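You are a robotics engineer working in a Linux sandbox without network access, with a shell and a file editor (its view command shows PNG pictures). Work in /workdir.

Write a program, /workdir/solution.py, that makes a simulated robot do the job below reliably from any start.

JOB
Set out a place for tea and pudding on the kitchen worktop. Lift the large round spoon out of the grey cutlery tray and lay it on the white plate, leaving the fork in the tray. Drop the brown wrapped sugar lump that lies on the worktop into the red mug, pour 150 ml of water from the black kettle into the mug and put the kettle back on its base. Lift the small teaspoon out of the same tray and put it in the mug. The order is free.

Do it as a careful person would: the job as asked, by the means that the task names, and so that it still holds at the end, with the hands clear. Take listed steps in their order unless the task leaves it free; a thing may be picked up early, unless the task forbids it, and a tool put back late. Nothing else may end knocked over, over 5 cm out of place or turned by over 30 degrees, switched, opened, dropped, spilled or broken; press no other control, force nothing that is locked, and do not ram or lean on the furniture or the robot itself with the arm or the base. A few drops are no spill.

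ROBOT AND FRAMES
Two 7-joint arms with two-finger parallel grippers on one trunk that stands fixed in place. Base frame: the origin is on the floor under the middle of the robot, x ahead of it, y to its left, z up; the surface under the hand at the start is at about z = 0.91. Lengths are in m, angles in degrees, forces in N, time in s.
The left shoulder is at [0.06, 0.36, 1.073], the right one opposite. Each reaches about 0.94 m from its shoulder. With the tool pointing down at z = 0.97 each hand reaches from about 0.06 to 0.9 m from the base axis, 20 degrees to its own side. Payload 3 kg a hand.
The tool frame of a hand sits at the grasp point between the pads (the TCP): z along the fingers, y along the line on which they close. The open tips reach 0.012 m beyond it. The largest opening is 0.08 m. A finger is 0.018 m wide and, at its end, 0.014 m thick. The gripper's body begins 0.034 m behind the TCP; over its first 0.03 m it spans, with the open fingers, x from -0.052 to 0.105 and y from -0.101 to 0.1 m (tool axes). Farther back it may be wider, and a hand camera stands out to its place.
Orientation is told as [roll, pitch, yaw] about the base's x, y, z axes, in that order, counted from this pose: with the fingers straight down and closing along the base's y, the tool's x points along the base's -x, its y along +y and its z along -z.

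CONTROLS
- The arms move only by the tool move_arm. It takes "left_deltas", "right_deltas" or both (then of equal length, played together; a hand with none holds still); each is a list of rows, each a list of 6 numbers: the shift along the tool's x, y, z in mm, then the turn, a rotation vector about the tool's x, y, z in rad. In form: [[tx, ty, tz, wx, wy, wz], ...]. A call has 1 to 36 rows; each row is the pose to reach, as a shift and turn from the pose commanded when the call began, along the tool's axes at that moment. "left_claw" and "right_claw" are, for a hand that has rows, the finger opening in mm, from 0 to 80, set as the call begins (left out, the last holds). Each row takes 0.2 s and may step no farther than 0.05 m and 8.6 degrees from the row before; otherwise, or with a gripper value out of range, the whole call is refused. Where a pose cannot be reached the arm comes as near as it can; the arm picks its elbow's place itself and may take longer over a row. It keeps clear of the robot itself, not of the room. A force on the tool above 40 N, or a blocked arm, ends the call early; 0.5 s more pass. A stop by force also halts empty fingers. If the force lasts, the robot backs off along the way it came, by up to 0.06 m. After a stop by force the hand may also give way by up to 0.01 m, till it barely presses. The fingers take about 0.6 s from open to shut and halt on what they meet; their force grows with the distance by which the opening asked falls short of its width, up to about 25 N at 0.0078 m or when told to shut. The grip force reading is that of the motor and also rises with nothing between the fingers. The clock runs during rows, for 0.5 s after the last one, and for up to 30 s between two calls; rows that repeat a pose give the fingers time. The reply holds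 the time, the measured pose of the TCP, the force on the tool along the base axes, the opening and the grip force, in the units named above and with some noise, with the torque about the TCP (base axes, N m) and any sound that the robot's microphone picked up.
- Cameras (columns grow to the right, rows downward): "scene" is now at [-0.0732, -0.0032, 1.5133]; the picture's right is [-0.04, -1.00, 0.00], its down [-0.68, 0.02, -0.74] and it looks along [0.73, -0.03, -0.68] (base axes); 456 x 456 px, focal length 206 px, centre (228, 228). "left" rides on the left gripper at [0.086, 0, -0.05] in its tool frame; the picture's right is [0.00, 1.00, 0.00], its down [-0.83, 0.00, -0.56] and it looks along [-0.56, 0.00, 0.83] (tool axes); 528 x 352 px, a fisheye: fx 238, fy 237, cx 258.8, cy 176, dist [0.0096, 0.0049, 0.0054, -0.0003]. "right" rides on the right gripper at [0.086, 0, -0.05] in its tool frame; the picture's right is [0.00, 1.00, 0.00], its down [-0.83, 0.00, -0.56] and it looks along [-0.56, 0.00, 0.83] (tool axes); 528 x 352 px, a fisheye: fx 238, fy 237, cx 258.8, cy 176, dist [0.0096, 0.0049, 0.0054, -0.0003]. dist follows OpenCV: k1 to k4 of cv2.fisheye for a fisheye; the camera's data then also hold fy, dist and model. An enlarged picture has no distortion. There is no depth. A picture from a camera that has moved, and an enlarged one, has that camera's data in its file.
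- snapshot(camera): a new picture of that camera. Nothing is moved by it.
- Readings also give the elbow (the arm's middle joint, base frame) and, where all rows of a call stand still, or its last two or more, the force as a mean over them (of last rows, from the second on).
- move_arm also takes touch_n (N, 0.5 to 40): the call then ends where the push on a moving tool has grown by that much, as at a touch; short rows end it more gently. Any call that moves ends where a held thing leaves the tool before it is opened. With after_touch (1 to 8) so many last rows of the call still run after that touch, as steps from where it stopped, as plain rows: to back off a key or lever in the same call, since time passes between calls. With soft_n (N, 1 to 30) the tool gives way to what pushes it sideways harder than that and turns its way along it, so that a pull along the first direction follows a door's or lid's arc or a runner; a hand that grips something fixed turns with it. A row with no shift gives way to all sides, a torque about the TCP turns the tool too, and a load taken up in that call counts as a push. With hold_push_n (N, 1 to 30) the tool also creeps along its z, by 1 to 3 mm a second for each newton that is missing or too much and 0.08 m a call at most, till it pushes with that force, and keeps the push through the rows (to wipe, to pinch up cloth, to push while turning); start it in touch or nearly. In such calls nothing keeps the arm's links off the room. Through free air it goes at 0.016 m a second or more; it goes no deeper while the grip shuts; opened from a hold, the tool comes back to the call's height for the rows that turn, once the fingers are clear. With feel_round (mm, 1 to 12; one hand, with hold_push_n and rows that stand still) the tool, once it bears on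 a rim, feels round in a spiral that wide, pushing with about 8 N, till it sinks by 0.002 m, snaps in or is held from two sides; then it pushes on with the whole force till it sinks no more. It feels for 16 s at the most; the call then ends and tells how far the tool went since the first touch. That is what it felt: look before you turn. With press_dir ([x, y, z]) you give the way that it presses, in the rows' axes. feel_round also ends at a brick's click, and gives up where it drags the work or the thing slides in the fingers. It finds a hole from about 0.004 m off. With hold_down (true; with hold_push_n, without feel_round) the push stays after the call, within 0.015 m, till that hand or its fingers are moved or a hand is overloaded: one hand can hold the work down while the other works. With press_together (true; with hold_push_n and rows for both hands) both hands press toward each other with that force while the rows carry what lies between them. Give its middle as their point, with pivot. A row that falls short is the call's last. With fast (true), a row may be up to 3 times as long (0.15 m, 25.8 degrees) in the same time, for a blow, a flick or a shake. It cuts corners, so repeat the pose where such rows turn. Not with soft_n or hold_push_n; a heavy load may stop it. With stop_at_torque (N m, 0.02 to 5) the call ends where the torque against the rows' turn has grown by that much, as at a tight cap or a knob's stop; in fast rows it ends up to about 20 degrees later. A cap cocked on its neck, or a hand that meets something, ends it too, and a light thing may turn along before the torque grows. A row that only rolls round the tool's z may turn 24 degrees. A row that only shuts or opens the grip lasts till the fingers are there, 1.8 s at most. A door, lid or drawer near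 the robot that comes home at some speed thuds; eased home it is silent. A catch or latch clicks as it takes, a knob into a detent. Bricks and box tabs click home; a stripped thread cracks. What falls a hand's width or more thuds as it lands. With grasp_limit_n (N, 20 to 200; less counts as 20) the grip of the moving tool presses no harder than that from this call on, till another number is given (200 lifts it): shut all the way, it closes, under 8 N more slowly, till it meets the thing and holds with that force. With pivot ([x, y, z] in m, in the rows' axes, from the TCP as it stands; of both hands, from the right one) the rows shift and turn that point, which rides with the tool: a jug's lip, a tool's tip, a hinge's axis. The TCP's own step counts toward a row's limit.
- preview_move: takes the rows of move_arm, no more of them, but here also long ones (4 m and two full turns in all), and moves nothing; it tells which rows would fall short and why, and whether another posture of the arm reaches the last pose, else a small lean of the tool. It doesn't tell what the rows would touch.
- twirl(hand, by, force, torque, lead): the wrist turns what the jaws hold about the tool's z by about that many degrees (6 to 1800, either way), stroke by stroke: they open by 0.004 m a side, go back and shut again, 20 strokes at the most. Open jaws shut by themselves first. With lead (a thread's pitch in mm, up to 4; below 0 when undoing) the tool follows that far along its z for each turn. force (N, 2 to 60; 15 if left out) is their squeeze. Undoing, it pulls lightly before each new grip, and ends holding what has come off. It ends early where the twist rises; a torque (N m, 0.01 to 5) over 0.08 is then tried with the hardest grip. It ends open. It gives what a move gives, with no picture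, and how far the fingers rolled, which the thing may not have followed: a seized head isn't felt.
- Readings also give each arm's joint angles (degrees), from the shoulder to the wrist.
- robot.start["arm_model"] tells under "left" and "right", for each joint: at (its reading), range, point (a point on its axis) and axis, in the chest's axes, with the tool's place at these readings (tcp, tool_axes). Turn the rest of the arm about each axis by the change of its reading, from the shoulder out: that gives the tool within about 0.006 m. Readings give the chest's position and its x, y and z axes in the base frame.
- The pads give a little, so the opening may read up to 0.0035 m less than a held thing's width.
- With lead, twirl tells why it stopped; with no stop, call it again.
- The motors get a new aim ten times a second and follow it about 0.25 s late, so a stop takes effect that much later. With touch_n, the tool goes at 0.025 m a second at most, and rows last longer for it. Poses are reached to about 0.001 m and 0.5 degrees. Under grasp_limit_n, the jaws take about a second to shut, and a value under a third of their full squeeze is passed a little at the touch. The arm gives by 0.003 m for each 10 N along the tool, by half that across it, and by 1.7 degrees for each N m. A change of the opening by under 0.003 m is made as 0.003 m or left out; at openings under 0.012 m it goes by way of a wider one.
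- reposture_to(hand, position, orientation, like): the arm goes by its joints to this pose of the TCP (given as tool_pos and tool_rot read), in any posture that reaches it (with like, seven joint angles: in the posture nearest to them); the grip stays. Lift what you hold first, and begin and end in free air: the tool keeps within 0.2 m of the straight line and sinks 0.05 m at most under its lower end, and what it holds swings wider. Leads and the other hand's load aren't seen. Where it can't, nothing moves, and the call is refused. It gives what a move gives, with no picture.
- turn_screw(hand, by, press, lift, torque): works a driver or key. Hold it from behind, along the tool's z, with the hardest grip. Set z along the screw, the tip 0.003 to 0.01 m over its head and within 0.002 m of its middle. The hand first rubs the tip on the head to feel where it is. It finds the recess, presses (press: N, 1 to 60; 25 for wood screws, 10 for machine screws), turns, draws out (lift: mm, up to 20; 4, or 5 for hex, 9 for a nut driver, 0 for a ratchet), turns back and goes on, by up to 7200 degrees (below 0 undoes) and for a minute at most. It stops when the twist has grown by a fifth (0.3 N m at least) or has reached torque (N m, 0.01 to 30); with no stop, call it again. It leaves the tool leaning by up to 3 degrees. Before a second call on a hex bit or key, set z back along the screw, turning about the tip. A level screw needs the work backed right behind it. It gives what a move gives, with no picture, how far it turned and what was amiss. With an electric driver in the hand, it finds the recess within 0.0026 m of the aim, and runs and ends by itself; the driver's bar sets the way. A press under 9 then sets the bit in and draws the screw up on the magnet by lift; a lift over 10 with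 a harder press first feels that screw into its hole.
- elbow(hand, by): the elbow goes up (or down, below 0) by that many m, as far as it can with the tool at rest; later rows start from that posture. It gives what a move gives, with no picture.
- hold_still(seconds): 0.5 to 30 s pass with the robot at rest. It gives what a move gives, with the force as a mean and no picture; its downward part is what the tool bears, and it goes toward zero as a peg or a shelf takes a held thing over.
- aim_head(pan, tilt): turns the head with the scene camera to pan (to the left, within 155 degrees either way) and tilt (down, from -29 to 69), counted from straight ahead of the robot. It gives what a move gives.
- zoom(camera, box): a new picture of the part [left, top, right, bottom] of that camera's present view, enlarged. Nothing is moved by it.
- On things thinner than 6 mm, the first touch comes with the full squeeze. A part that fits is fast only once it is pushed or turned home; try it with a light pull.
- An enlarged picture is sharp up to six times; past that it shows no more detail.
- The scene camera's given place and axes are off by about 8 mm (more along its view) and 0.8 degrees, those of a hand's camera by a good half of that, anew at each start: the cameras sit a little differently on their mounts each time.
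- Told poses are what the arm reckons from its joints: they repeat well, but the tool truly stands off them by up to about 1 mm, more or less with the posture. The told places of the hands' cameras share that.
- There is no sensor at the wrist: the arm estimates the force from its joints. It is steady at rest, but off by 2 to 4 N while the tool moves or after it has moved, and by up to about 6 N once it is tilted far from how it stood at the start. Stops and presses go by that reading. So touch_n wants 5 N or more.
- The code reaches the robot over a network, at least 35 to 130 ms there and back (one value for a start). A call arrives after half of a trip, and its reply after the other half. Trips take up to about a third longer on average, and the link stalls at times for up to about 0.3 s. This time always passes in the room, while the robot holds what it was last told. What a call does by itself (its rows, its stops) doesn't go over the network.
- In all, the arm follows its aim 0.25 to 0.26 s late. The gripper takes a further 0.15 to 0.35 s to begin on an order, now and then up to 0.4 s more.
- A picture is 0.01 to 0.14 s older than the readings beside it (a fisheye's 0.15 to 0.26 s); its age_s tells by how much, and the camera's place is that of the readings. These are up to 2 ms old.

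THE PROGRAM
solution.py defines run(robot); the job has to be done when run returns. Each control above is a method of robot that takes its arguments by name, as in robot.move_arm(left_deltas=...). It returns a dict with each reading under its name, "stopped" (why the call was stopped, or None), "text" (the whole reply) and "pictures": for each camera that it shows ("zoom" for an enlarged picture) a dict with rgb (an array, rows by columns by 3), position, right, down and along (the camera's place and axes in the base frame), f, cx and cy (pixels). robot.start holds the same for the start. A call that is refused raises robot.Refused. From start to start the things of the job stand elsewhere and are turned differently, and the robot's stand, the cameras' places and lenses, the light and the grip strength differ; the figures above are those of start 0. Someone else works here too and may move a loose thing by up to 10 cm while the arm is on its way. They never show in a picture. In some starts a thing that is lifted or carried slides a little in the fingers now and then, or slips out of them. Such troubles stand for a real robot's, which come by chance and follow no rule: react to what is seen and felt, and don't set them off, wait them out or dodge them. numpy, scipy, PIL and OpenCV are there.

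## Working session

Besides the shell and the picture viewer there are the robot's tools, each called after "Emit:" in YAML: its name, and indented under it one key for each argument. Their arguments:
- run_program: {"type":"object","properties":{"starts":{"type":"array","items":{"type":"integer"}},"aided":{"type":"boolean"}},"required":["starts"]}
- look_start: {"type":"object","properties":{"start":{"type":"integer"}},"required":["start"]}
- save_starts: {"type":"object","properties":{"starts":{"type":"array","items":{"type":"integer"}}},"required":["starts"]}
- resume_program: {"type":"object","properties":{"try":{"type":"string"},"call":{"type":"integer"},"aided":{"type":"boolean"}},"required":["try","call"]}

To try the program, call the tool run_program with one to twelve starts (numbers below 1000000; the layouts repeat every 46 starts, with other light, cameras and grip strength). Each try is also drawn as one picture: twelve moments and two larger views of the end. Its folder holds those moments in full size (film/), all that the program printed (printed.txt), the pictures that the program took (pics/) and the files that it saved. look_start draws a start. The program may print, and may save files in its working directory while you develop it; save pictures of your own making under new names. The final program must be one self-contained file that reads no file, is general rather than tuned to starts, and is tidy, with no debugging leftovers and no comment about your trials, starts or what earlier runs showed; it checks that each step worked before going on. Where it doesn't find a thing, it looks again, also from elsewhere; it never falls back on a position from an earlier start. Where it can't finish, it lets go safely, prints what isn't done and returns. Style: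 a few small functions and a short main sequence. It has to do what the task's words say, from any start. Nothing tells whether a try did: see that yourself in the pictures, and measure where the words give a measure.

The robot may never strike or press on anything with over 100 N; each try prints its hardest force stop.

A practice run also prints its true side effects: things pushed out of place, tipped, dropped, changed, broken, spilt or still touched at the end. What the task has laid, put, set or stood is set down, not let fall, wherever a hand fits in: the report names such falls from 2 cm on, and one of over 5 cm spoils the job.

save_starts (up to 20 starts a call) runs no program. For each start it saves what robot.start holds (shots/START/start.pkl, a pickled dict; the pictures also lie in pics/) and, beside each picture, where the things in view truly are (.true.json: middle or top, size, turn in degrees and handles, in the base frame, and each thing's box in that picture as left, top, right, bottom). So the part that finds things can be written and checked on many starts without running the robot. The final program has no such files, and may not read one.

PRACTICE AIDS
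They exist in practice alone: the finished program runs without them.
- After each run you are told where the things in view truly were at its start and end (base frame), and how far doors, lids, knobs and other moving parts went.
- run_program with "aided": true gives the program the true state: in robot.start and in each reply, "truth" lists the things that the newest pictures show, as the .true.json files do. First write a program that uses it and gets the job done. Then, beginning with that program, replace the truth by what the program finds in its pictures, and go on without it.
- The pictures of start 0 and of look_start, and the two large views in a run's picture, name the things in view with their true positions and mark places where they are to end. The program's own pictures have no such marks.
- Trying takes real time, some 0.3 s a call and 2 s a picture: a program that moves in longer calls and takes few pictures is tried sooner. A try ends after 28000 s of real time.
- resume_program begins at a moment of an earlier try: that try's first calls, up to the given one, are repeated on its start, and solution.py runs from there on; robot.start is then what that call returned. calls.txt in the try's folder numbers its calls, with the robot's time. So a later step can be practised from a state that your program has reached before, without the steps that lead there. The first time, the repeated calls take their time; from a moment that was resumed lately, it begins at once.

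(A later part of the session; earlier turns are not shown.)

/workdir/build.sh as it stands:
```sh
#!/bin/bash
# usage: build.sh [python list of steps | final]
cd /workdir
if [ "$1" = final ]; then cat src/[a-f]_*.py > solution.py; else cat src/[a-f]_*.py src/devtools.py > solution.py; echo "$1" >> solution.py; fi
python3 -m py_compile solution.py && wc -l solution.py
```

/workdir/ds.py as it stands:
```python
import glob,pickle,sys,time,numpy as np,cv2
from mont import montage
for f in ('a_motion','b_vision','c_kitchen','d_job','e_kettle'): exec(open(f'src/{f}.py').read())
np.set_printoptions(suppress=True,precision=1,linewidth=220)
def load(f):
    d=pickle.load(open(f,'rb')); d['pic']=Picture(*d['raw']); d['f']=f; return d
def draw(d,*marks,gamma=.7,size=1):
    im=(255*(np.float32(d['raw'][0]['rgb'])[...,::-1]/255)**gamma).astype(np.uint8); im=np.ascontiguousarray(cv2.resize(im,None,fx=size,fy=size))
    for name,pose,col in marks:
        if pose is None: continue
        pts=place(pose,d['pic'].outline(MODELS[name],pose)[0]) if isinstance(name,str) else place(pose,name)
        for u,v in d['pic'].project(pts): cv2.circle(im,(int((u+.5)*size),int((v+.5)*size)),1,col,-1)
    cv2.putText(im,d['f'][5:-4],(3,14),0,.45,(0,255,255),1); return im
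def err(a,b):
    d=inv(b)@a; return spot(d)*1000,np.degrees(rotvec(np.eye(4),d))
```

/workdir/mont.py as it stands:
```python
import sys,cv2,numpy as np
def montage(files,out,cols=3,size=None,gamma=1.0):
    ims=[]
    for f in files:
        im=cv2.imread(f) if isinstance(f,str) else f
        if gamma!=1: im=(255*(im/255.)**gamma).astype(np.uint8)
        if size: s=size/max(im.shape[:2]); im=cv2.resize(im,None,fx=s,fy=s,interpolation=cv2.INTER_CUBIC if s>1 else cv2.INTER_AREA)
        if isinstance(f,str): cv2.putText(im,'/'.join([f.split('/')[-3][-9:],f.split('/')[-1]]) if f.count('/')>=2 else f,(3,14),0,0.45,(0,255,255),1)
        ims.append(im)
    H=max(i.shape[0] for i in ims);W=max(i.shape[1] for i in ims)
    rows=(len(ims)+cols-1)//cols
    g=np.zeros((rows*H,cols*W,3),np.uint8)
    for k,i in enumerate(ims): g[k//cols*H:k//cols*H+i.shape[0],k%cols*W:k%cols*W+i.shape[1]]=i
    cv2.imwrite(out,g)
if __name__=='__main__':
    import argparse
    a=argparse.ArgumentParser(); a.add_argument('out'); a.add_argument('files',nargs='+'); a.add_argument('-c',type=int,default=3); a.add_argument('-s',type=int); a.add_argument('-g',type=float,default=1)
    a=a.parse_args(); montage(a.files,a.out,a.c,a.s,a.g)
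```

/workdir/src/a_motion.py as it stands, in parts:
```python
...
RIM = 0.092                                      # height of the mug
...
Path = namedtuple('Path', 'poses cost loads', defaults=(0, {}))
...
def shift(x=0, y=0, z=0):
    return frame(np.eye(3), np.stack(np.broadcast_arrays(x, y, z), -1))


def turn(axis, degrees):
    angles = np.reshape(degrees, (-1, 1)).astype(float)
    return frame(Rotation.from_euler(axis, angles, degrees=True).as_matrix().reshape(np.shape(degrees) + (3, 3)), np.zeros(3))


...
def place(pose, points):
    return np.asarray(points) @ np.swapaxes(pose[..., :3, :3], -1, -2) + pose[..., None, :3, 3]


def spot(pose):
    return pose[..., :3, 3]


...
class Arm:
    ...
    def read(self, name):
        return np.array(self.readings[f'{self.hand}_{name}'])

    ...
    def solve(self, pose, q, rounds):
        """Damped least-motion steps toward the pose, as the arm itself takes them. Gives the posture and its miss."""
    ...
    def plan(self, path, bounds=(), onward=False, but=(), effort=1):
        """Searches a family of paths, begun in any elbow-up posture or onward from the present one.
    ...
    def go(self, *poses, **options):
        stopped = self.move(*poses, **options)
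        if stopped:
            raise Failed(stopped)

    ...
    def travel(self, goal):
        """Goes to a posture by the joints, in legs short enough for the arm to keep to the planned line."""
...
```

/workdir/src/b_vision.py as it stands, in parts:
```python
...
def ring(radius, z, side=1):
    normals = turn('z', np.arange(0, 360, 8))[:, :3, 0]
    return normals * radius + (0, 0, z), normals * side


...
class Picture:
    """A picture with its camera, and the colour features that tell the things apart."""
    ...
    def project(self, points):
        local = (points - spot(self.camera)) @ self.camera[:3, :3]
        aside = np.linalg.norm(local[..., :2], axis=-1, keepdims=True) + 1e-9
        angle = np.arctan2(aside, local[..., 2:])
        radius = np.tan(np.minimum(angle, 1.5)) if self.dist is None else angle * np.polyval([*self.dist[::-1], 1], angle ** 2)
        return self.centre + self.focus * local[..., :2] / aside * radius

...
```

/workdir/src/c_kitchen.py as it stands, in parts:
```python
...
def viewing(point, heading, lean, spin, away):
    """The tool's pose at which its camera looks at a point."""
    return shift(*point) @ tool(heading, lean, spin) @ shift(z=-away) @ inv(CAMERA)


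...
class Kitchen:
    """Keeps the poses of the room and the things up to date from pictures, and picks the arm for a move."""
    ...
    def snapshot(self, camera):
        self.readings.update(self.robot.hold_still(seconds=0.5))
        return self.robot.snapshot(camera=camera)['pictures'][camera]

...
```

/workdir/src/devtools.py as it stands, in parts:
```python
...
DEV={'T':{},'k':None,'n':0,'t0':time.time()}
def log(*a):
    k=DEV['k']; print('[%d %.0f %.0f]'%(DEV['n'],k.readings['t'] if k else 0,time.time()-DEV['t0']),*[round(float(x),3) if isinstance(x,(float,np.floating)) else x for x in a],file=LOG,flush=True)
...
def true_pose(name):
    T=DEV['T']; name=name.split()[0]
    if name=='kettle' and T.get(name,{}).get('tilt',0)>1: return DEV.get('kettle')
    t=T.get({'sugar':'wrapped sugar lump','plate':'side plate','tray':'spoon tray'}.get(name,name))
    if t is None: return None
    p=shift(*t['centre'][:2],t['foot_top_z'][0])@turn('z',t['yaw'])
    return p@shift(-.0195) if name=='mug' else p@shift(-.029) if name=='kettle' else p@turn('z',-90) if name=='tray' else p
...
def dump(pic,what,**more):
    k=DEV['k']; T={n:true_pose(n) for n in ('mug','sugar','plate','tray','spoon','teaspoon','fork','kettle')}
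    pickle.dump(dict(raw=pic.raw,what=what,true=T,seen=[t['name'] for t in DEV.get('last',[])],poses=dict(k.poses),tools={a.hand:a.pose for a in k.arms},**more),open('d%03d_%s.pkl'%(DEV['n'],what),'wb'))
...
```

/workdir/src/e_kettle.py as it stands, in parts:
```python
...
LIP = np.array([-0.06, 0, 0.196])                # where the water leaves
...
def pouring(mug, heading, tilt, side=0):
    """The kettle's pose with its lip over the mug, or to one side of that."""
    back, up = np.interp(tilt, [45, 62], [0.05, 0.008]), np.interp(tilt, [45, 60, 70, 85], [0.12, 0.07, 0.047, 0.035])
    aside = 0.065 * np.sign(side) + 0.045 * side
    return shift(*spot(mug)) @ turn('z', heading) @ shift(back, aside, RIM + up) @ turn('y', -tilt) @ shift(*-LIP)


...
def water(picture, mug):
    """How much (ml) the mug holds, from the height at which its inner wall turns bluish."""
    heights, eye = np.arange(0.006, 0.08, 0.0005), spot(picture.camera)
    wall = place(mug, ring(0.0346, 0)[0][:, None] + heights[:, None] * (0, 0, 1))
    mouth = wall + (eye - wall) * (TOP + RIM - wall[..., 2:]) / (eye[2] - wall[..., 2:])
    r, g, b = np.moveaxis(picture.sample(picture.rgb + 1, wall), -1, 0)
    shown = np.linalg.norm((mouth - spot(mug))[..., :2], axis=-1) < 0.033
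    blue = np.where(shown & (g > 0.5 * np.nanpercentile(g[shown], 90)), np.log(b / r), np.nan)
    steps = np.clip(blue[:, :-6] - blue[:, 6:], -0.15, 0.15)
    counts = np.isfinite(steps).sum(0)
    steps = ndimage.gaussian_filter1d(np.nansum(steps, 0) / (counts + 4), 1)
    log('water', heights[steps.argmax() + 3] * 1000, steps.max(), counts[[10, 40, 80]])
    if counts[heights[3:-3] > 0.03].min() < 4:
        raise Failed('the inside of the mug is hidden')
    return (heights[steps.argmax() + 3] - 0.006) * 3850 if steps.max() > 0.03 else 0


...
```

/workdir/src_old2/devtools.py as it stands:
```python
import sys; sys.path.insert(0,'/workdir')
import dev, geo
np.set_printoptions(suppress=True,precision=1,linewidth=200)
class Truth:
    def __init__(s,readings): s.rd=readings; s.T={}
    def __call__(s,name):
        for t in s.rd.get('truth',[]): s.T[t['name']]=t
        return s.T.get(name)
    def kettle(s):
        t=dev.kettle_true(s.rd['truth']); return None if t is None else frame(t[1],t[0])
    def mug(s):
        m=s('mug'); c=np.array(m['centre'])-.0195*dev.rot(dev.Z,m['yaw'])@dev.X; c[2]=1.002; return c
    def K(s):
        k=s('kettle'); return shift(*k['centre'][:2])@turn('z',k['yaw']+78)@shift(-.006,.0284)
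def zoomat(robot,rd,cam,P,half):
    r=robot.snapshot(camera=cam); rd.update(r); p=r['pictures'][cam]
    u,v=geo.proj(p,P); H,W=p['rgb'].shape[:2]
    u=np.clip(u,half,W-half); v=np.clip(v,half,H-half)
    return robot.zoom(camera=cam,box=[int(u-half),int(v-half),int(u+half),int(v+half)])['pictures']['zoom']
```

```bash
cd /workdir; cat runs/030_start3/log.txt
```

```text
[0 569 3] choose handle the mug left [1.56, 1.56] [185.05, -0.01, -144.72] 3s
[6 580 12] stays mug True 0.49 0.49
[9 583 16] stays mug True 0.44 0.44
[10 590 20] touch False short by [ 0.2 -0.5 -0.6] z 0.993
[11 591 21] grip left 0.0059
[13 593 24] lift 0 None {'centre': [0.541, -0.025, 0.96], 'yaw': -107.0, 'tilt': 2, 'foot_top_z': [0.911, 1.008]} [556.8  26.6 998.8] 5.9 31.6 [ 1.2  2.7 -6.5]
[15 594 26] lift 1 None {'centre': [0.541, -0.025, 0.966], 'yaw': -107.0, 'tilt': 2, 'foot_top_z': [0.918, 1.015]} [ 556.8   26.6 1005.6] 5.9 31.6 [ 0.9  1.6 -6.7]
[17 595 28] lift 2 None {'centre': [0.541, -0.024, 0.972], 'yaw': -107.0, 'tilt': 2, 'foot_top_z': [0.924, 1.021]} [ 556.7   27.  1011.6] 5.9 32.0 [-0.3  1.5 -6.5]
[19 596 31] lift 3 None {'centre': [0.541, -0.025, 0.979], 'yaw': -107.0, 'tilt': 2, 'foot_top_z': [0.93, 1.027]} [ 556.9   26.5 1017.7] 5.9 31.2 [-0.1  1.6 -5.5]
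[21 597 33] lift 4 None {'centre': [0.541, -0.024, 0.984], 'yaw': -107.0, 'tilt': 2, 'foot_top_z': [0.936, 1.032]} [ 557.1   26.9 1023.7] 5.9 32.4 [-0.9  1.3 -5.1]
[23 599 35] lift 5 None {'centre': [0.541, -0.024, 0.99], 'yaw': -107.0, 'tilt': 2, 'foot_top_z': [0.942, 1.039]} [ 557.3   27.  1029.6] 5.9 31.9 [-1.2  0.7 -5.5]
[25 600 37] lift 6 None {'centre': [0.541, -0.025, 0.997], 'yaw': -107.0, 'tilt': 2, 'foot_top_z': [0.948, 1.045]} [ 557.    26.2 1035.8] 5.9 31.8 [-1.1  2.1 -5.8]
[27 601 39] lift 7 None {'centre': [0.541, -0.025, 1.003], 'yaw': -107.0, 'tilt': 2, 'foot_top_z': [0.954, 1.051]} [ 556.6   26.6 1041.7] 5.9 32.0 [-0.7  2.3 -6.1]
[27 601 41] choose x left [1.55] [-151.96] 1s
[30 621 100] None
```

```bash
cd /workdir; sed -i 's/- 0.006) \* 3850 if/- 0.007) * 3760 if/' src/e_kettle.py; ./build.sh "RESUME=('027_start3',269); STEPS=STEPS[2:]"
```

```text
1303 solution.py
```

Emit:
resume_program:
  try: "027_start3"
  call: 267
  aided: true

```text
start 3: the program ran to its end; ended at 948 s after 205 calls; force stops 0; side effects: none; picture: runs/031_start3/film.png
truly, at the start (base frame, m): spoon middle [0.6, 0.325, 0.917], turned 0.0 degrees; side plate middle [0.632, 0.149, 0.921], turned 86.0 degrees; wrapped sugar lump middle [0.604, -0.182, 0.916], turned -59.0 degrees; mug middle [0.697, -0.254, 0.956], turned -117.0 degrees; kettle middle [0.866, 0.036, 1.03], turned -78.0 degrees; teaspoon middle [0.6, 0.415, 0.917], turned 0.0 degrees; spoon tray middle [0.6, 0.38, 0.925], turned 90.0 degrees; kettle lid middle [0.861, 0.061, 1.136], turned to -0.0 degrees (shut 0.0, open 82.0); fork middle [0.6, 0.465, 0.917], turned 0.0 degrees; kettle switch middle [0.78, -0.007, 0.948], turned to 0.0 degrees (shut 0.0, open 14.0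)
truly, at the end (base frame, m): spoon middle [0.626, 0.167, 0.933], turned -72.0 degrees; side plate middle [0.632, 0.149, 0.921], turned 86.0 degrees; mug middle [0.696, -0.256, 0.956], turned -114.0 degrees; kettle middle [0.83, 0.07, 1.03], turned 171.0 degrees; teaspoon middle [0.698, -0.255, 0.974], turned 66.0 degrees
truly, parts that move: kettle lid turns from 0 (shut) to 82 (open) degrees: -0 at the start, -0 to -0 on the way, -0 at the end; kettle switch turns from 0 (shut) to 14 (open) degrees: 0 at the start, 0 to 0 on the way, 0 at the end; drinks cupboard door turns from 0 (shut) to 105 (open) degrees: 0 at the start, 0 to 0 on the way, 0 at the end; plate cupboard door turns from 0 (shut) to 95 (open) degrees: 0 at the start, 0 to 0 on the way, 0 at the end; cutlery drawer slides from 0 (shut) to 420 (open) mm: 0 at the start, 0 to 0 on the way, 0 at the end; portion drawer slides from 0 (shut) to 420 (open) mm: 0 at the start, 0 to 0 on the way, 0 at the end; dishwasher eco key slides from 0 (shut) to 3 (open) mm: -0 at the start, -0 to -0 on the way, -0 at the end; dishwasher rinse key slides from 0 (shut) to 3 (open) mm: -0 at the start, -0 to -0 on the way, -0 at the end
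the mug has been moved
the mug has been moved
```

```bash
cd /workdir; cut -c1-200 runs/031_start3/log.txt
```

```text
[3 570 3] survey [0.91, 0.68, 0.6, 0.87] plate [-2.8  0.7  0. ] tray  sugar [-2.9  1.4  0. ] mug [1.  2.1 0. ] kettle [-0.8  1.8  0. ]
[10 581 11] sees sugar True [0.81] err [1.1 0.7 0. ] rot [ 0.   0.  -2.4]
[10 581 14] choose handle the sugar right [1.42, 1.46] [89.98, -9.98, 0.0, 77.05, -11.5, 0.01, -0.03, 0.02] 3s
[15 590 20] stays sugar True 0.78 0.78
[18 593 22] stays sugar True 0.67 0.67
[19 599 26] touch False short by [ 0.2 -0.4  0.2] z 0.924
[20 600 27] grip right 0.0331
[20 600 27] choose carry the sugar on right [1.54] [75.89, 0.03, 0.01, -0.02, 0.01] 1s
[21 600 32] MOVED wrapped sugar lump [0.604, -0.183, 0.916] [0.546, -0.008, 1.071] -61.0 -14.0 tool at 0.008
[23 606 34] stays mug True 0.66 0.66
[24 606 36] MOVED wrapped sugar lump [0.546, -0.008, 1.071] [0.546, -0.008, 1.013] -14.0 -13.0 tool at 0.008
[25 608 38] MOVED wrapped sugar lump [0.546, -0.008, 1.013] [0.549, 0.007, 0.949] -13.0 -22.0 tool at 0.073
[26 610 40] MOVED wrapped sugar lump [0.549, 0.007, 0.949] [0.55, 0.01, 0.953] -22.0 -17.0 tool at 0.168
[29 614 44] sees mug True [0.76] err [1.3 1.5 0. ] rot [ 0.   0.  -0.2]
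[29 614 44] brown 0.115
[29 614 44] === DONE drop_sugar real 44s
[35 625 54] survey [0.91, 0.68, 0.09, 0.85] plate [-2.8  0.7  0. ] tray [-4.  -6.3  0. ] sugar NONE mug [1.3 1.5 0. ] kettle [-0.8  1.8  0. ]
[40 633 62] sees teaspoon True [0.9, 0.88, 0.77, 0.73] err [-0.8 -1.  -0.1] rot [0. 0. 1.]
[40 633 62] sees tray True [0.71] err [-0.1 -1.3  0. ] rot [0.  0.  0.3]
[40 633 65] choose handle the teaspoon left [1.33, -0.1] [-0.04, 0.0, 9.67, 83.26, 72.66, -0.01, -0.07, 0.04] 3s
[47 648 76] stays teaspoon True 0.86 0.86
[50 652 80] stays teaspoon True 0.75 0.75
[52 660 84] touch True short by [-0.9  0.3  7.5] z 0.928
[53 661 85] grip left 0.009
[53 661 86] choose carry the teaspoon on left [1.52] [70.57, 72.44, 0.0, -0.02, 0.01] 1s
[56 670 93] stays mug True 0.52 0.52
[57 670 102] MOVED wrapped sugar lump [0.55, 0.01, 0.953] [0.551, 0.01, 0.929] -17.0 -19.0 tool at 0.114
[58 678 106] touch False short by [0.9 0.6 0.3] z 1.029
[59 678 107] MOVED teaspoon [0.544, -0.012, 0.983] [0.537, -0.023, 0.975] 71.0 67.0 tool at 0.055
[64 687 115] sees mug True [0.65] err [ 2.4 -0.3  0. ] rot [0. 0. 0.]
[64 687 115] rim 0.0 1.552 0
[64 687 115] === DONE stand_teaspoon real 71s
[69 694 122] survey [0.91, 0.68, 0.07, 0.84] plate [-2.8  0.7  0. ] tray [-0.1 -1.3  0. ] sugar NONE mug [ 2.4 -0.3  0. ] kettle [-0.8  1.8  0. ]
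[72 699 126] REFUSED reposture_to it found no way there; nothing moved {'hand': 'right', 'position': [0.36043372737781704, -0.18848469625004016, 1.485260413308176], 'orientation': [-61.121217997405225
[77 704 131] sees mug True [0.68] err [1.3 1.9 0. ] rot [0. 0. 0.]
[77 704 131] rim 0.0 1.724 0
[77 704 134] choose handle the mug left [1.35, -0.01] [151.6, 27.08, -0.71, -0.03, 0.0] 3s
[86 723 148] stays mug True 0.31 0.31
[89 727 152] stays mug False 0.18 0.23
[89 727 152] PRINT the mug has been moved
[94 735 159] sees mug True [0.65] err [2.7 0.1 0. ] rot [0. 0. 1.]
[94 735 159] rim 0.0 1.835 0
[99 742 166] survey [0.91, 0.68, 0.12, 0.84] plate [-2.8  0.7  0. ] tray [-0.1 -1.3  0. ] sugar NONE mug [2.7 0.1 0. ] kettle [-0.8  1.8  0. ]
[104 751 173] sees mug True [0.68] err [1.1 1.6 0. ] rot [ 0.  0. -0.]
[104 751 173] rim 0.0 1.807 0
[104 751 184] choose handle the mug left [1.19, -0.01, 1.34, -0.01] [154.33, 26.53, -0.6, -0.04, 0.03] 11s
[114 780 203] stays mug True 0.32 0.32
[117 784 208] stays mug False 0.18 0.21
[117 784 208] PRINT the mug has been moved
[122 792 216] sees mug True [0.67] err [ 2.8 -0.1  0. ] rot [0.  0.  0.4]
[122 792 216] rim 0.0 1.804 0
[127 800 222] survey [0.91, 0.68, 0.02, 0.84] plate [-2.8  0.7  0. ] tray [-0.1 -1.3  0. ] sugar NONE mug [ 2.8 -0.1  0. ] kettle [-0.8  1.8  0. ]
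[134 812 233] sees mug True [0.65] err [1.2 1.6 0. ] rot [0.  0.  0.6]
[134 812 233] rim 0.0 1.788 0
[134 812 236] choose handle the mug left [1.28, -0.01] [295.07, 22.94, 0.23, -0.0, -0.0] 4s
[144 833 251] stays mug True 0.38 0.38
[147 837 255] stays mug True 0.3 0.3
[148 843 259] touch False short by [ 0.1 -0.1  0.4] z 0.994
[149 845 264] grip left 0.0059
[149 845 265] choose carry the mug on left [1.4] [-0.04, 0.05] 1s
[154 854 276] touch True short by [0.3 0.1 4.4] z 0.997
[165 874 297] sees mug True [0.6] err [2.3 2.3 0. ] rot [ 0.   0.  -1.9]
[165 874 297] rim 0.0 1.271 0
[165 874 297] === DONE return_mug real 182s
[173 887 309] survey [0.91, 0.68, 0.31, 0.83] plate [-2.8  0.7  0. ] tray [-0.1 -1.3  0. ] sugar NONE mug [2.3 2.3 0. ] kettle [-0.8  1.8  0. ]
[177 894 315] sees spoon True [0.95, 0.92, 0.84, 0.77, 0.66] err [ 0.5 -0.7  1.4] rot [0.  0.  0.5]
[177 894 316] sees tray True [0.61] err [ 0.4 -1.9  0. ] rot [0.  0.  0.6]
[177 894 320] choose handle the spoon left [1.37, -0.05] [0.01, 0.0, -3.27, -0.25, 85.98, 0.0, 0.01] 4s
[182 906 328] stays spoon True 0.83 0.83
[185 910 333] stays spoon True 0.82 0.82
[187 918 338] touch True short by [0.7 0.3 7.2] z 0.928
[188 920 339] grip left 0.009
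[188 920 340] choose carry the spoon on left [1.56] [-72.29, 0.0, -0.0] 1s
[191 928 348] stays plate True 0.72 0.72
[194 934 352] touch True short by [ 0.2 -0.1 11.4] z 0.945
[200 941 359] sees plate True [0.9] err [-2.4 -0.3  0. ] rot [ 0.   0.  74.2]
[200 941 359] on plate 0.765 0.021
[200 941 359] === DONE lay_spoon real 62s
[205 948 366] survey [0.64, 0.67, 0.76, 0.73, 0.49, 0.9, 0.68, 0.32, 0.83] plate [-2.4 -0.3  0. ] tray [ 0.4 -1.9  0. ] sugar NONE mug [2.3 2.3 0. ] kettle [-0.8  1.8  0. ]
```

```bash
cd /workdir; export OMP_NUM_THREADS=1 OPENBLAS_NUM_THREADS=1; cat > w1.py <<'E'
from ds import *
ims=[]
for f in ['d086_take','d089_take','d147_take','d191_bring','d200_view','d056_bring']:
    d=load(f'runs/031_start3/{f}.pkl')
    ims.append(draw(d,('mug',d['poses']['mug'],(0,255,0))))
montage(ims,'mine/w1.png',3)
E
python3 w1.py
```

```text
(no output)
```

View /workdir/mine/w1.png

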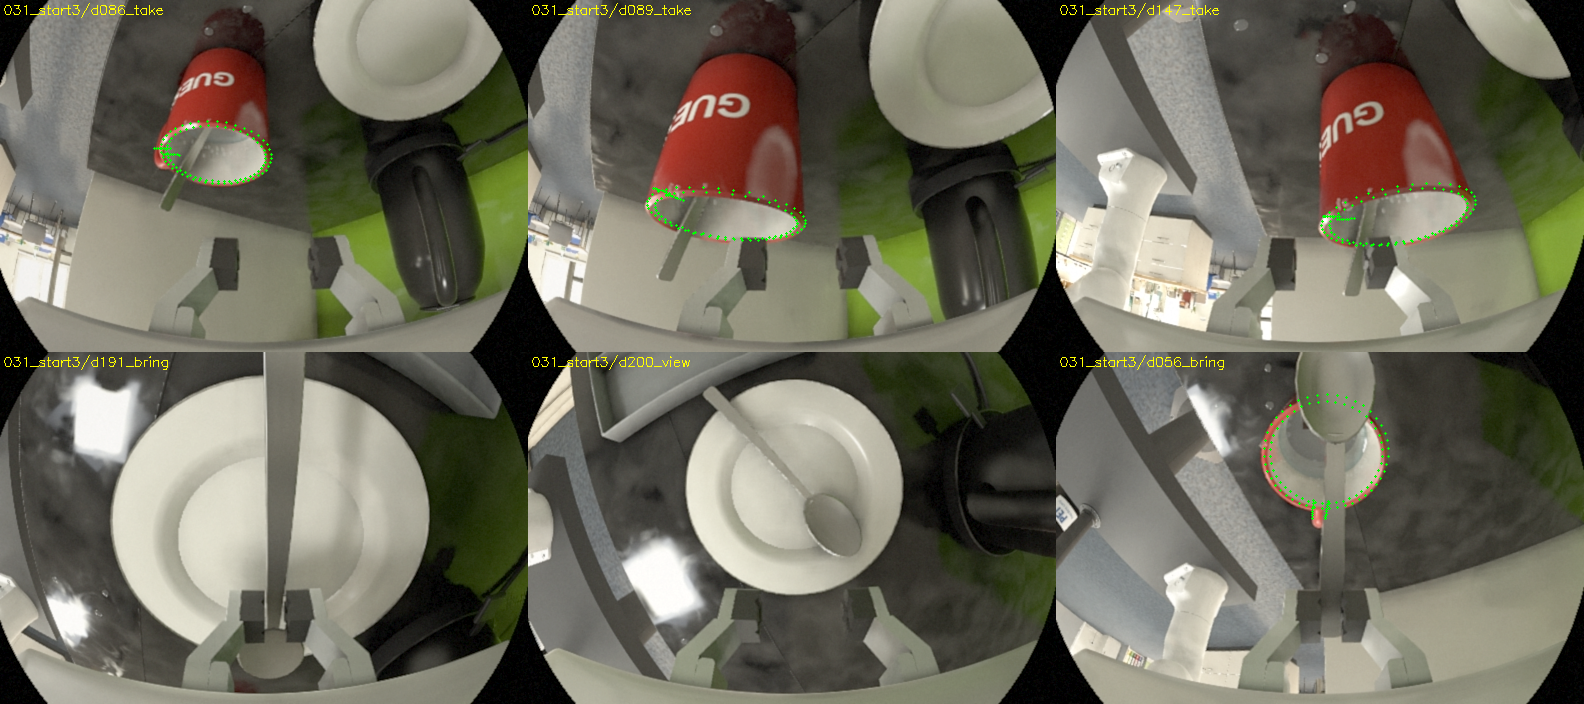

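```bash
cd /workdir; export OMP_NUM_THREADS=1 OPENBLAS_NUM_THREADS=1; cat > w1.py <<'E'
from ds import *
ims=[]
for f in ['027_start3/d200_pour','027_start3/d211_pour','027_start3/d244_pour','027_start3/d214_pour','031_start3/d029_view','027_start3/d380_view']:
    d=load(f'runs/{f}.pkl')
    ims.append(draw(d,gamma=.55))
montage(ims,'mine/w1.png',3)
E
python3 w1.py
```

```text
(no output)
```

View /workdir/mine/w1.png

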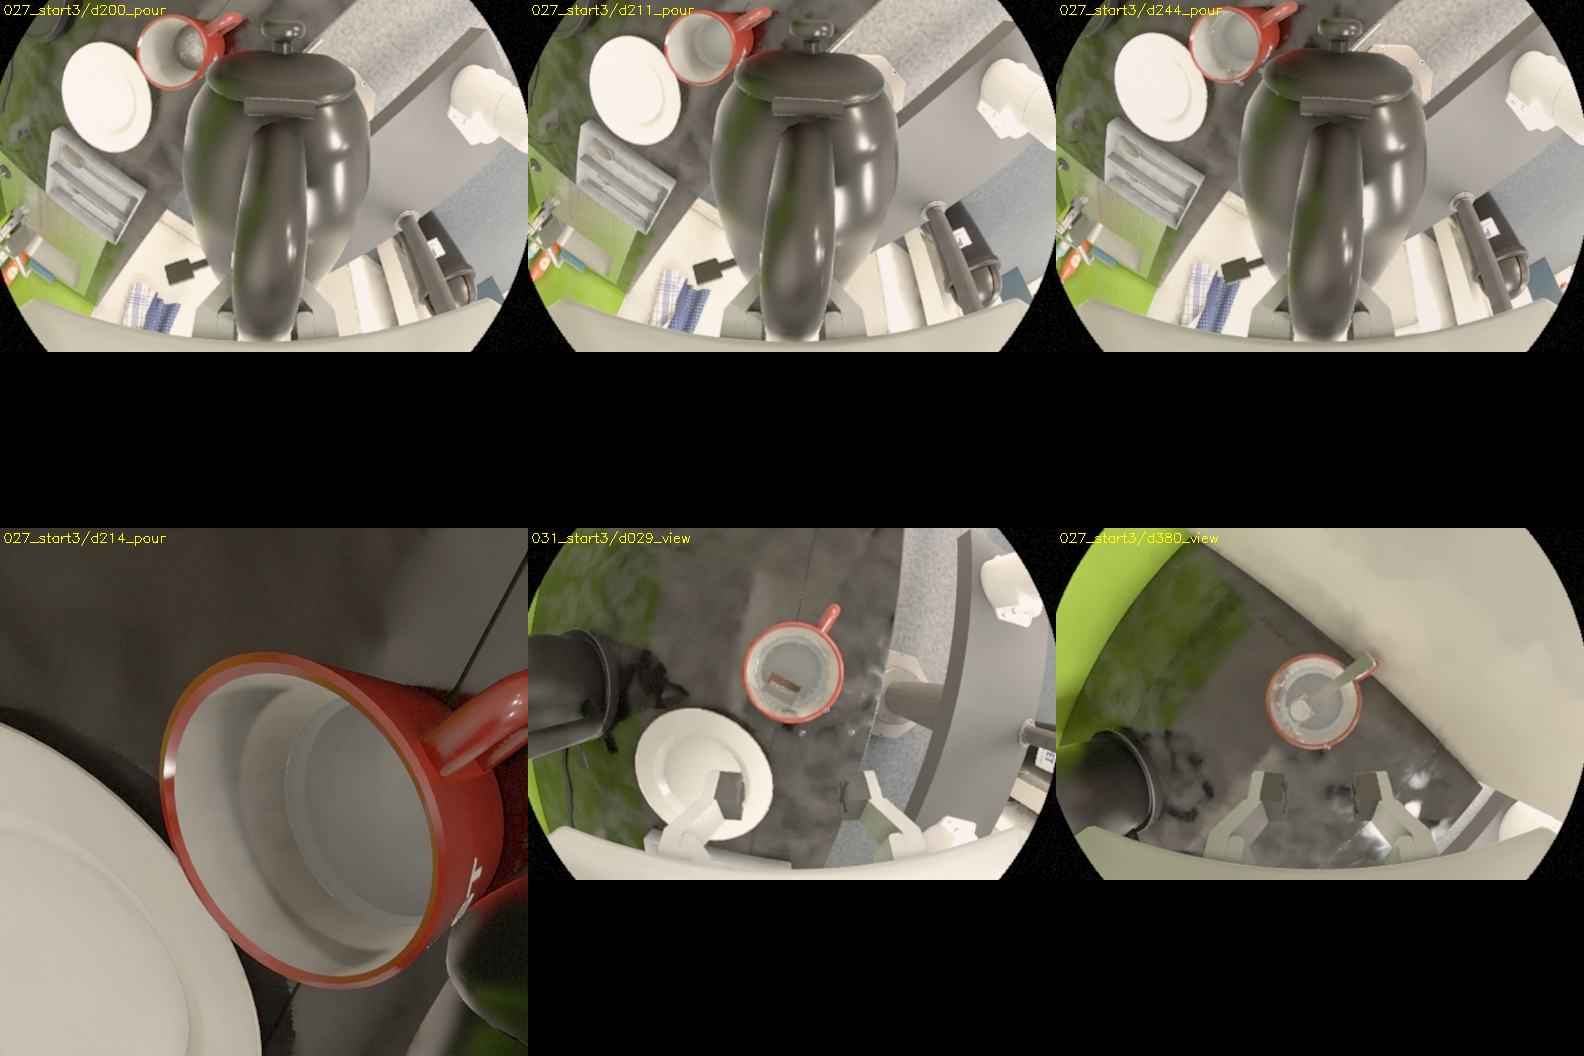

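```bash
cd /workdir; export OMP_NUM_THREADS=1 OPENBLAS_NUM_THREADS=1; cat > w1.py <<'E'
from ds import *
ims=[]
for f in ['027_start3/d225_pour','027_start3/d236_pour','027_start3/d247_pour']:
    d=load(f'runs/{f}.pkl')
    ims.append(draw(d,gamma=.55))
montage(ims,'mine/w1.png',3)
E
python3 w1.py
```

```text
(no output)
```

View /workdir/mine/w1.png

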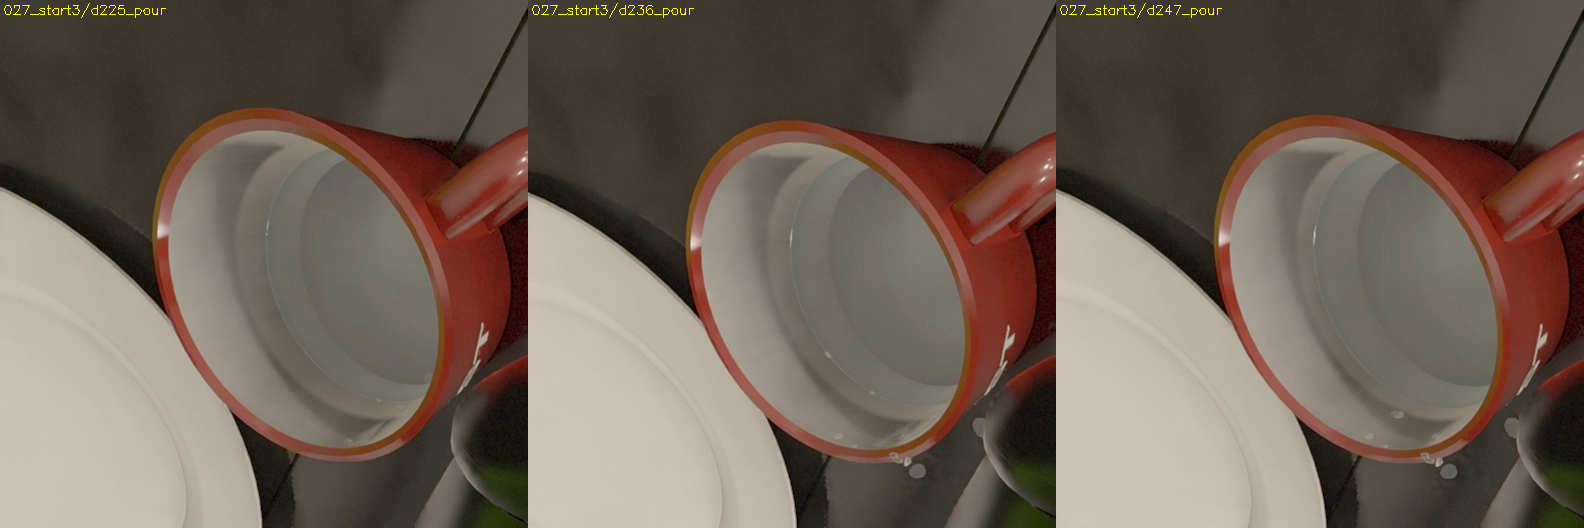

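```bash
cd /workdir; sed -n 199,212p runs/027_start3/calls.txt | tr '\n' ';'; cat > src/x4.py <<'E'
RESUME=('027_start3',203)
def run(robot):
    k=Kitchen(robot); P=k.poses; L,R=k.arms; k.robot.snapshot(camera='right'); k.robot.snapshot(camera='scene')
    heading=130.3; K=DEV['kettle']; grasp=inv(K)@R.pose; mug=true_pose('mug')
    K0=pouring(mug,heading,78); P['kettle']=K0
    R.rest=R.solve(K0@grasp,R.q,20)[0]
    pt=spot(mug)+(0,0,.1)
    best_=max((L.plan(lambda h,l,s,a:Path([viewing(pt,h,l,s,a)],abs(h-h0)/300),[(h0-20,h0+20),(55,80),(-180,180),(.2,.4)],effort=3) for h0 in (40,220)),key=lambda p:p[0]); log(best_)
    R.rest=R.q; P['kettle']=K; L.travel(best_[2])
    tipped=grasp
    def aim(t,**o): R.go(pouring(mug,heading,t)@tipped,step=.012,swing=2.5,**o)
    box=place(mug,np.concatenate([ring(.06,RIM-.02)[0],ring(.06,RIM+.06)[0]]))
    aim(78)
    for t in (89.5,90.8,91.2):
        aim(t)
        for i in range(4):
            pic=Picture(k.robot.snapshot(camera='left')['pictures']['left'],k.corrections['left']); px=pic.project(box)
            pic=Picture(k.robot.zoom(camera='left',box=np.clip([px.min(0),px.max(0)],0,[528,352]).ravel().astype(int).tolist())['pictures']['zoom'],k.corrections['left']); dump(pic,'stream',camera='left')
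            log(t,i,np.degrees(np.arctan2(DEV['kettle'][2,0],DEV['kettle'][2,2])),(place(DEV['kettle'],[LIP])[0]-spot(mug))@turn('z',heading)[:3,:3]*1000)
            k.readings.update(k.robot.hold_still(seconds=.5+.3*i))
        aim(t-8,rest=3)
E
./build.sh "$(cat src/x4.py)"
```

```text
199 433.6 s hold_still;200 433.6 s snapshot;201 437.1 s hold_still;202 437.1 s snapshot;203 437.2 s zoom;204 440.1 s move_arm;205 441.1 s hold_still;206 441.2 s snapshot;207 448.4 s move_arm;208 450.8 s move_arm;209 453.4 s move_arm;210 454.4 s hold_still;211 454.5 s snapshot;212 458.4 s hold_still;1323 solution.py
```

Emit:
resume_program:
  try: "027_start3"
  call: 201
  aided: true

```text
start 3: the program crashed; ended at 437 s after 2 calls; force stops 0; side effects: kettle tipped; mug was pushed out of place; kettle is still touched; picture: runs/032_start3/film.png
truly, at the start (base frame, m): spoon middle [0.6, 0.325, 0.917], turned 0.0 degrees; side plate middle [0.632, 0.149, 0.921], turned 86.0 degrees; wrapped sugar lump middle [0.604, -0.182, 0.916], turned -59.0 degrees; mug middle [0.697, -0.254, 0.956], turned -117.0 degrees; kettle middle [0.866, 0.036, 1.03], turned -78.0 degrees; teaspoon middle [0.6, 0.415, 0.917], turned 0.0 degrees; spoon tray middle [0.6, 0.38, 0.925], turned 90.0 degrees; kettle lid middle [0.861, 0.061, 1.136], turned to -0.0 degrees (shut 0.0, open 82.0); fork middle [0.6, 0.465, 0.917], turned 0.0 degrees; kettle switch middle [0.78, -0.007, 0.948], turned to 0.0 degrees (shut 0.0, open 14.0)
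truly, at the end (base frame, m): spoon middle [0.6, 0.325, 0.917], turned 0.0 degrees; side plate middle [0.632, 0.149, 0.921], turned 86.0 degrees; wrapped sugar lump middle [0.604, -0.182, 0.916], turned -59.0 degrees; mug middle [0.537, -0.025, 0.956], turned -112.0 degrees; kettle middle [0.387, 0.011, 1.104], turned 124.0 degrees; kettle base top [0.86, 0.065, 0.927], turned 0.0 degrees; teaspoon middle [0.6, 0.415, 0.917], turned 0.0 degrees; kettle lid middle [0.456, -0.073, 1.101], turned to -0.0 degrees (shut 0.0, open 82.0); kettle switch middle [0.404, 0.136, 1.109], turned to -0.0 degrees (shut 0.0, open 14.0); cutlery drawer middle [0.648, -0.04, 0.797], slid to 0.0 (shut 0.0, open 0.42)
truly, parts that move: kettle lid turns from 0 (shut) to 82 (open) degrees: -0 at the start, -0 to -0 on the way, -0 at the end; kettle switch turns from 0 (shut) to 14 (open) degrees: 0 at the start, 0 to 0 on the way, -0 at the end; drinks cupboard door turns from 0 (shut) to 105 (open) degrees: 0 at the start, 0 to 0 on the way, 0 at the end; cutlery drawer slides from 0 (shut) to 420 (open) mm: 0 at the start, 0 to 0 on the way, 0 at the end; portion drawer slides from 0 (shut) to 420 (open) mm: 0 at the start, 0 to 0 on the way, 0 at the end; plate cupboard door turns from 0 (shut) to 95 (open) degrees: 0 at the start, 0 to 0 on the way, 0 at the end
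Traceback (most recent call last):
  File "solution.py", line 1311, in run
    R.rest=R.q; P['kettle']=K; L.travel(best_[2])
                               ~~~~~~~~^^^^^^^^^^
  File "solution.py", line 343, in travel
    for stop in self.route(goal, attempt < 2):
                ~~~~~~~~~~^^^^^^^^^^^^^^^^^^^
  File "solution.py", line 335, in route
    raise Failed(f'the {self.hand} arm finds no free way')
<run_path>.Failed: the left arm finds no free way
```

```bash
cd /workdir; cat runs/032_start3/log.txt; python3 - <<'E'
s=open('src/x4.py').read()
s=s.replace("R.rest=R.q; P['kettle']=K; L.travel(best_[2])\n","BULK['kettle']=[(0,0,0,0,0,.24,.075)]; aim=lambda t,**o: R.go(pouring(mug,heading,t)@grasp,step=.012,swing=2.5,**o); aim(78); R.rest=R.q\n    best_=max((L.plan(lambda h,l,s,a:Path([viewing(pt,h,l,s,a)],abs(h-h0)/300),[(h0-30,h0+30),(50,85),(-180,180),(.18,.45)],effort=4) for h0 in (40,220)),key=lambda p:p[0]); log(best_); L.travel(best_[2])\n")
s=s.replace("K0=pouring","BULK.pop('kettle handle'); K0=pouring")
open('src/x4.py','w').write(s)
E
./build.sh "$(cat src/x4.py)"
```

```text
[2 437 463] (np.float64(1.563535680177612), array([  39.8,   56.7, -147. ,    0.2]), array([ 60. ,  14.4,  12.9, 120. , -78.9,  90.6, -72.5]))
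1324 solution.py
```

Emit:
resume_program:
  try: "027_start3"
  call: 201
  aided: true

```text
start 3: the program ran to its end; ended at 478 s after 48 calls; force stops 0; side effects: kettle tipped; mug was pushed out of place; kettle is still touched; picture: runs/033_start3/film.png
truly, at the start (base frame, m): spoon middle [0.6, 0.325, 0.917], turned 0.0 degrees; side plate middle [0.632, 0.149, 0.921], turned 86.0 degrees; wrapped sugar lump middle [0.604, -0.182, 0.916], turned -59.0 degrees; mug middle [0.697, -0.254, 0.956], turned -117.0 degrees; kettle middle [0.866, 0.036, 1.03], turned -78.0 degrees; teaspoon middle [0.6, 0.415, 0.917], turned 0.0 degrees; spoon tray middle [0.6, 0.38, 0.925], turned 90.0 degrees; kettle lid middle [0.861, 0.061, 1.136], turned to -0.0 degrees (shut 0.0, open 82.0); fork middle [0.6, 0.465, 0.917], turned 0.0 degrees; kettle switch middle [0.78, -0.007, 0.948], turned to 0.0 degrees (shut 0.0, open 14.0)
truly, at the end (base frame, m): spoon middle [0.6, 0.325, 0.917], turned 0.0 degrees; side plate middle [0.632, 0.149, 0.921], turned 86.0 degrees; wrapped sugar lump middle [0.604, -0.182, 0.916], turned -59.0 degrees; mug middle [0.537, -0.025, 0.956], turned -112.0 degrees; kettle middle [0.473, 0.077, 1.117], turned 128.0 degrees; kettle base top [0.86, 0.065, 0.927], turned 0.0 degrees; teaspoon middle [0.6, 0.415, 0.917], turned 0.0 degrees; kettle lid middle [0.543, -0.006, 1.103], turned to -0.0 degrees (shut 0.0, open 82.0); kettle switch middle [0.49, 0.201, 1.131], turned to -0.0 degrees (shut 0.0, open 14.0); cutlery drawer middle [0.648, -0.04, 0.797], slid to 0.0 (shut 0.0, open 0.42); kettle base middle [0.86, 0.065, 0.921], turned -78.0 degrees; spoon tray middle [0.6, 0.38, 0.925], turned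 90.0 degrees; portion drawer middle [0.643, -0.04, 0.673], slid to 0.0 (shut 0.0, open 0.42); fork middle [0.6, 0.465, 0.917], turned 0.0 degrees
truly, parts that move: kettle lid turns from 0 (shut) to 82 (open) degrees: -0 at the start, -0 to -0 on the way, -0 at the end; kettle switch turns from 0 (shut) to 14 (open) degrees: 0 at the start, 0 to 0 on the way, -0 at the end; cutlery drawer slides from 0 (shut) to 420 (open) mm: 0 at the start, 0 to 0 on the way, 0 at the end; tap lever turns from 0 (shut) to 28 (open) degrees: -0 at the start, -0 to -0 on the way, -0 at the end; portion drawer slides from 0 (shut) to 420 (open) mm: 0 at the start, 0 to 0 on the way, 0 at the end
```

```bash
cd /workdir; cat runs/033_start3/log.txt
```

```text
[2 437 14] (np.float64(1.5675799657556875), array([220. ,  55.2, 137.8,   0.2]), array([ 16.4,  32.8, -13.3,  91.1,  68.1, 107.2,  83. ]))
[3 441 40] (np.float64(1.568435454246664), array([220. ,  50.7, 172.9,   0.2]), array([  1.9,  46.6,  11.9,  71.5,  52. , 110.8,  59.4]))
[9 449 114] 89.5 0 89.234 [  6.9  -0.4 126.7]
[12 450 135] 89.5 1 89.746 [  8.   -0.2 126.9]
[15 452 159] 89.5 2 89.746 [  8.   -0.2 126.9]
[18 453 186] 89.5 3 89.594 [  7.9  -0.7 126.9]
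[23 459 253] 90.8 0 90.508 [  7.    0.4 126.5]
[26 460 267] 90.8 1 90.893 [  8.2   0.  126.3]
[29 462 283] 90.8 2 90.893 [  8.2   0.  126.3]
[32 464 302] 90.8 3 90.893 [  8.2   0.  126.3]
[37 469 354] 91.2 0 90.806 [  7.2   0.9 127.1]
[40 470 366] 91.2 1 90.754 [  7.    0.5 127.1]
[43 472 375] 91.2 2 90.754 [  7.    0.5 127.1]
[46 474 380] 91.2 3 90.754 [  7.    0.5 127.1]
```

```bash
cd /workdir; export OMP_NUM_THREADS=1 OPENBLAS_NUM_THREADS=1; cat > w1.py <<'E'
from ds import *
ims=[]
for f in sorted(glob.glob('runs/033_start3/d*stream.pkl')):
    d=load(f); m=shift(*spot(d['true']['mug']))@turn('z',130.3)
    ims.append(draw(d,(np.array([(x,0,z) for x in (-.03,0,.03) for z in (RIM,RIM+.035)]),m,(0,255,0)),gamma=.55,size=.75))
montage(ims,'mine/w1.png',4)
E
python3 w1.py
```

```text
(no output)
```

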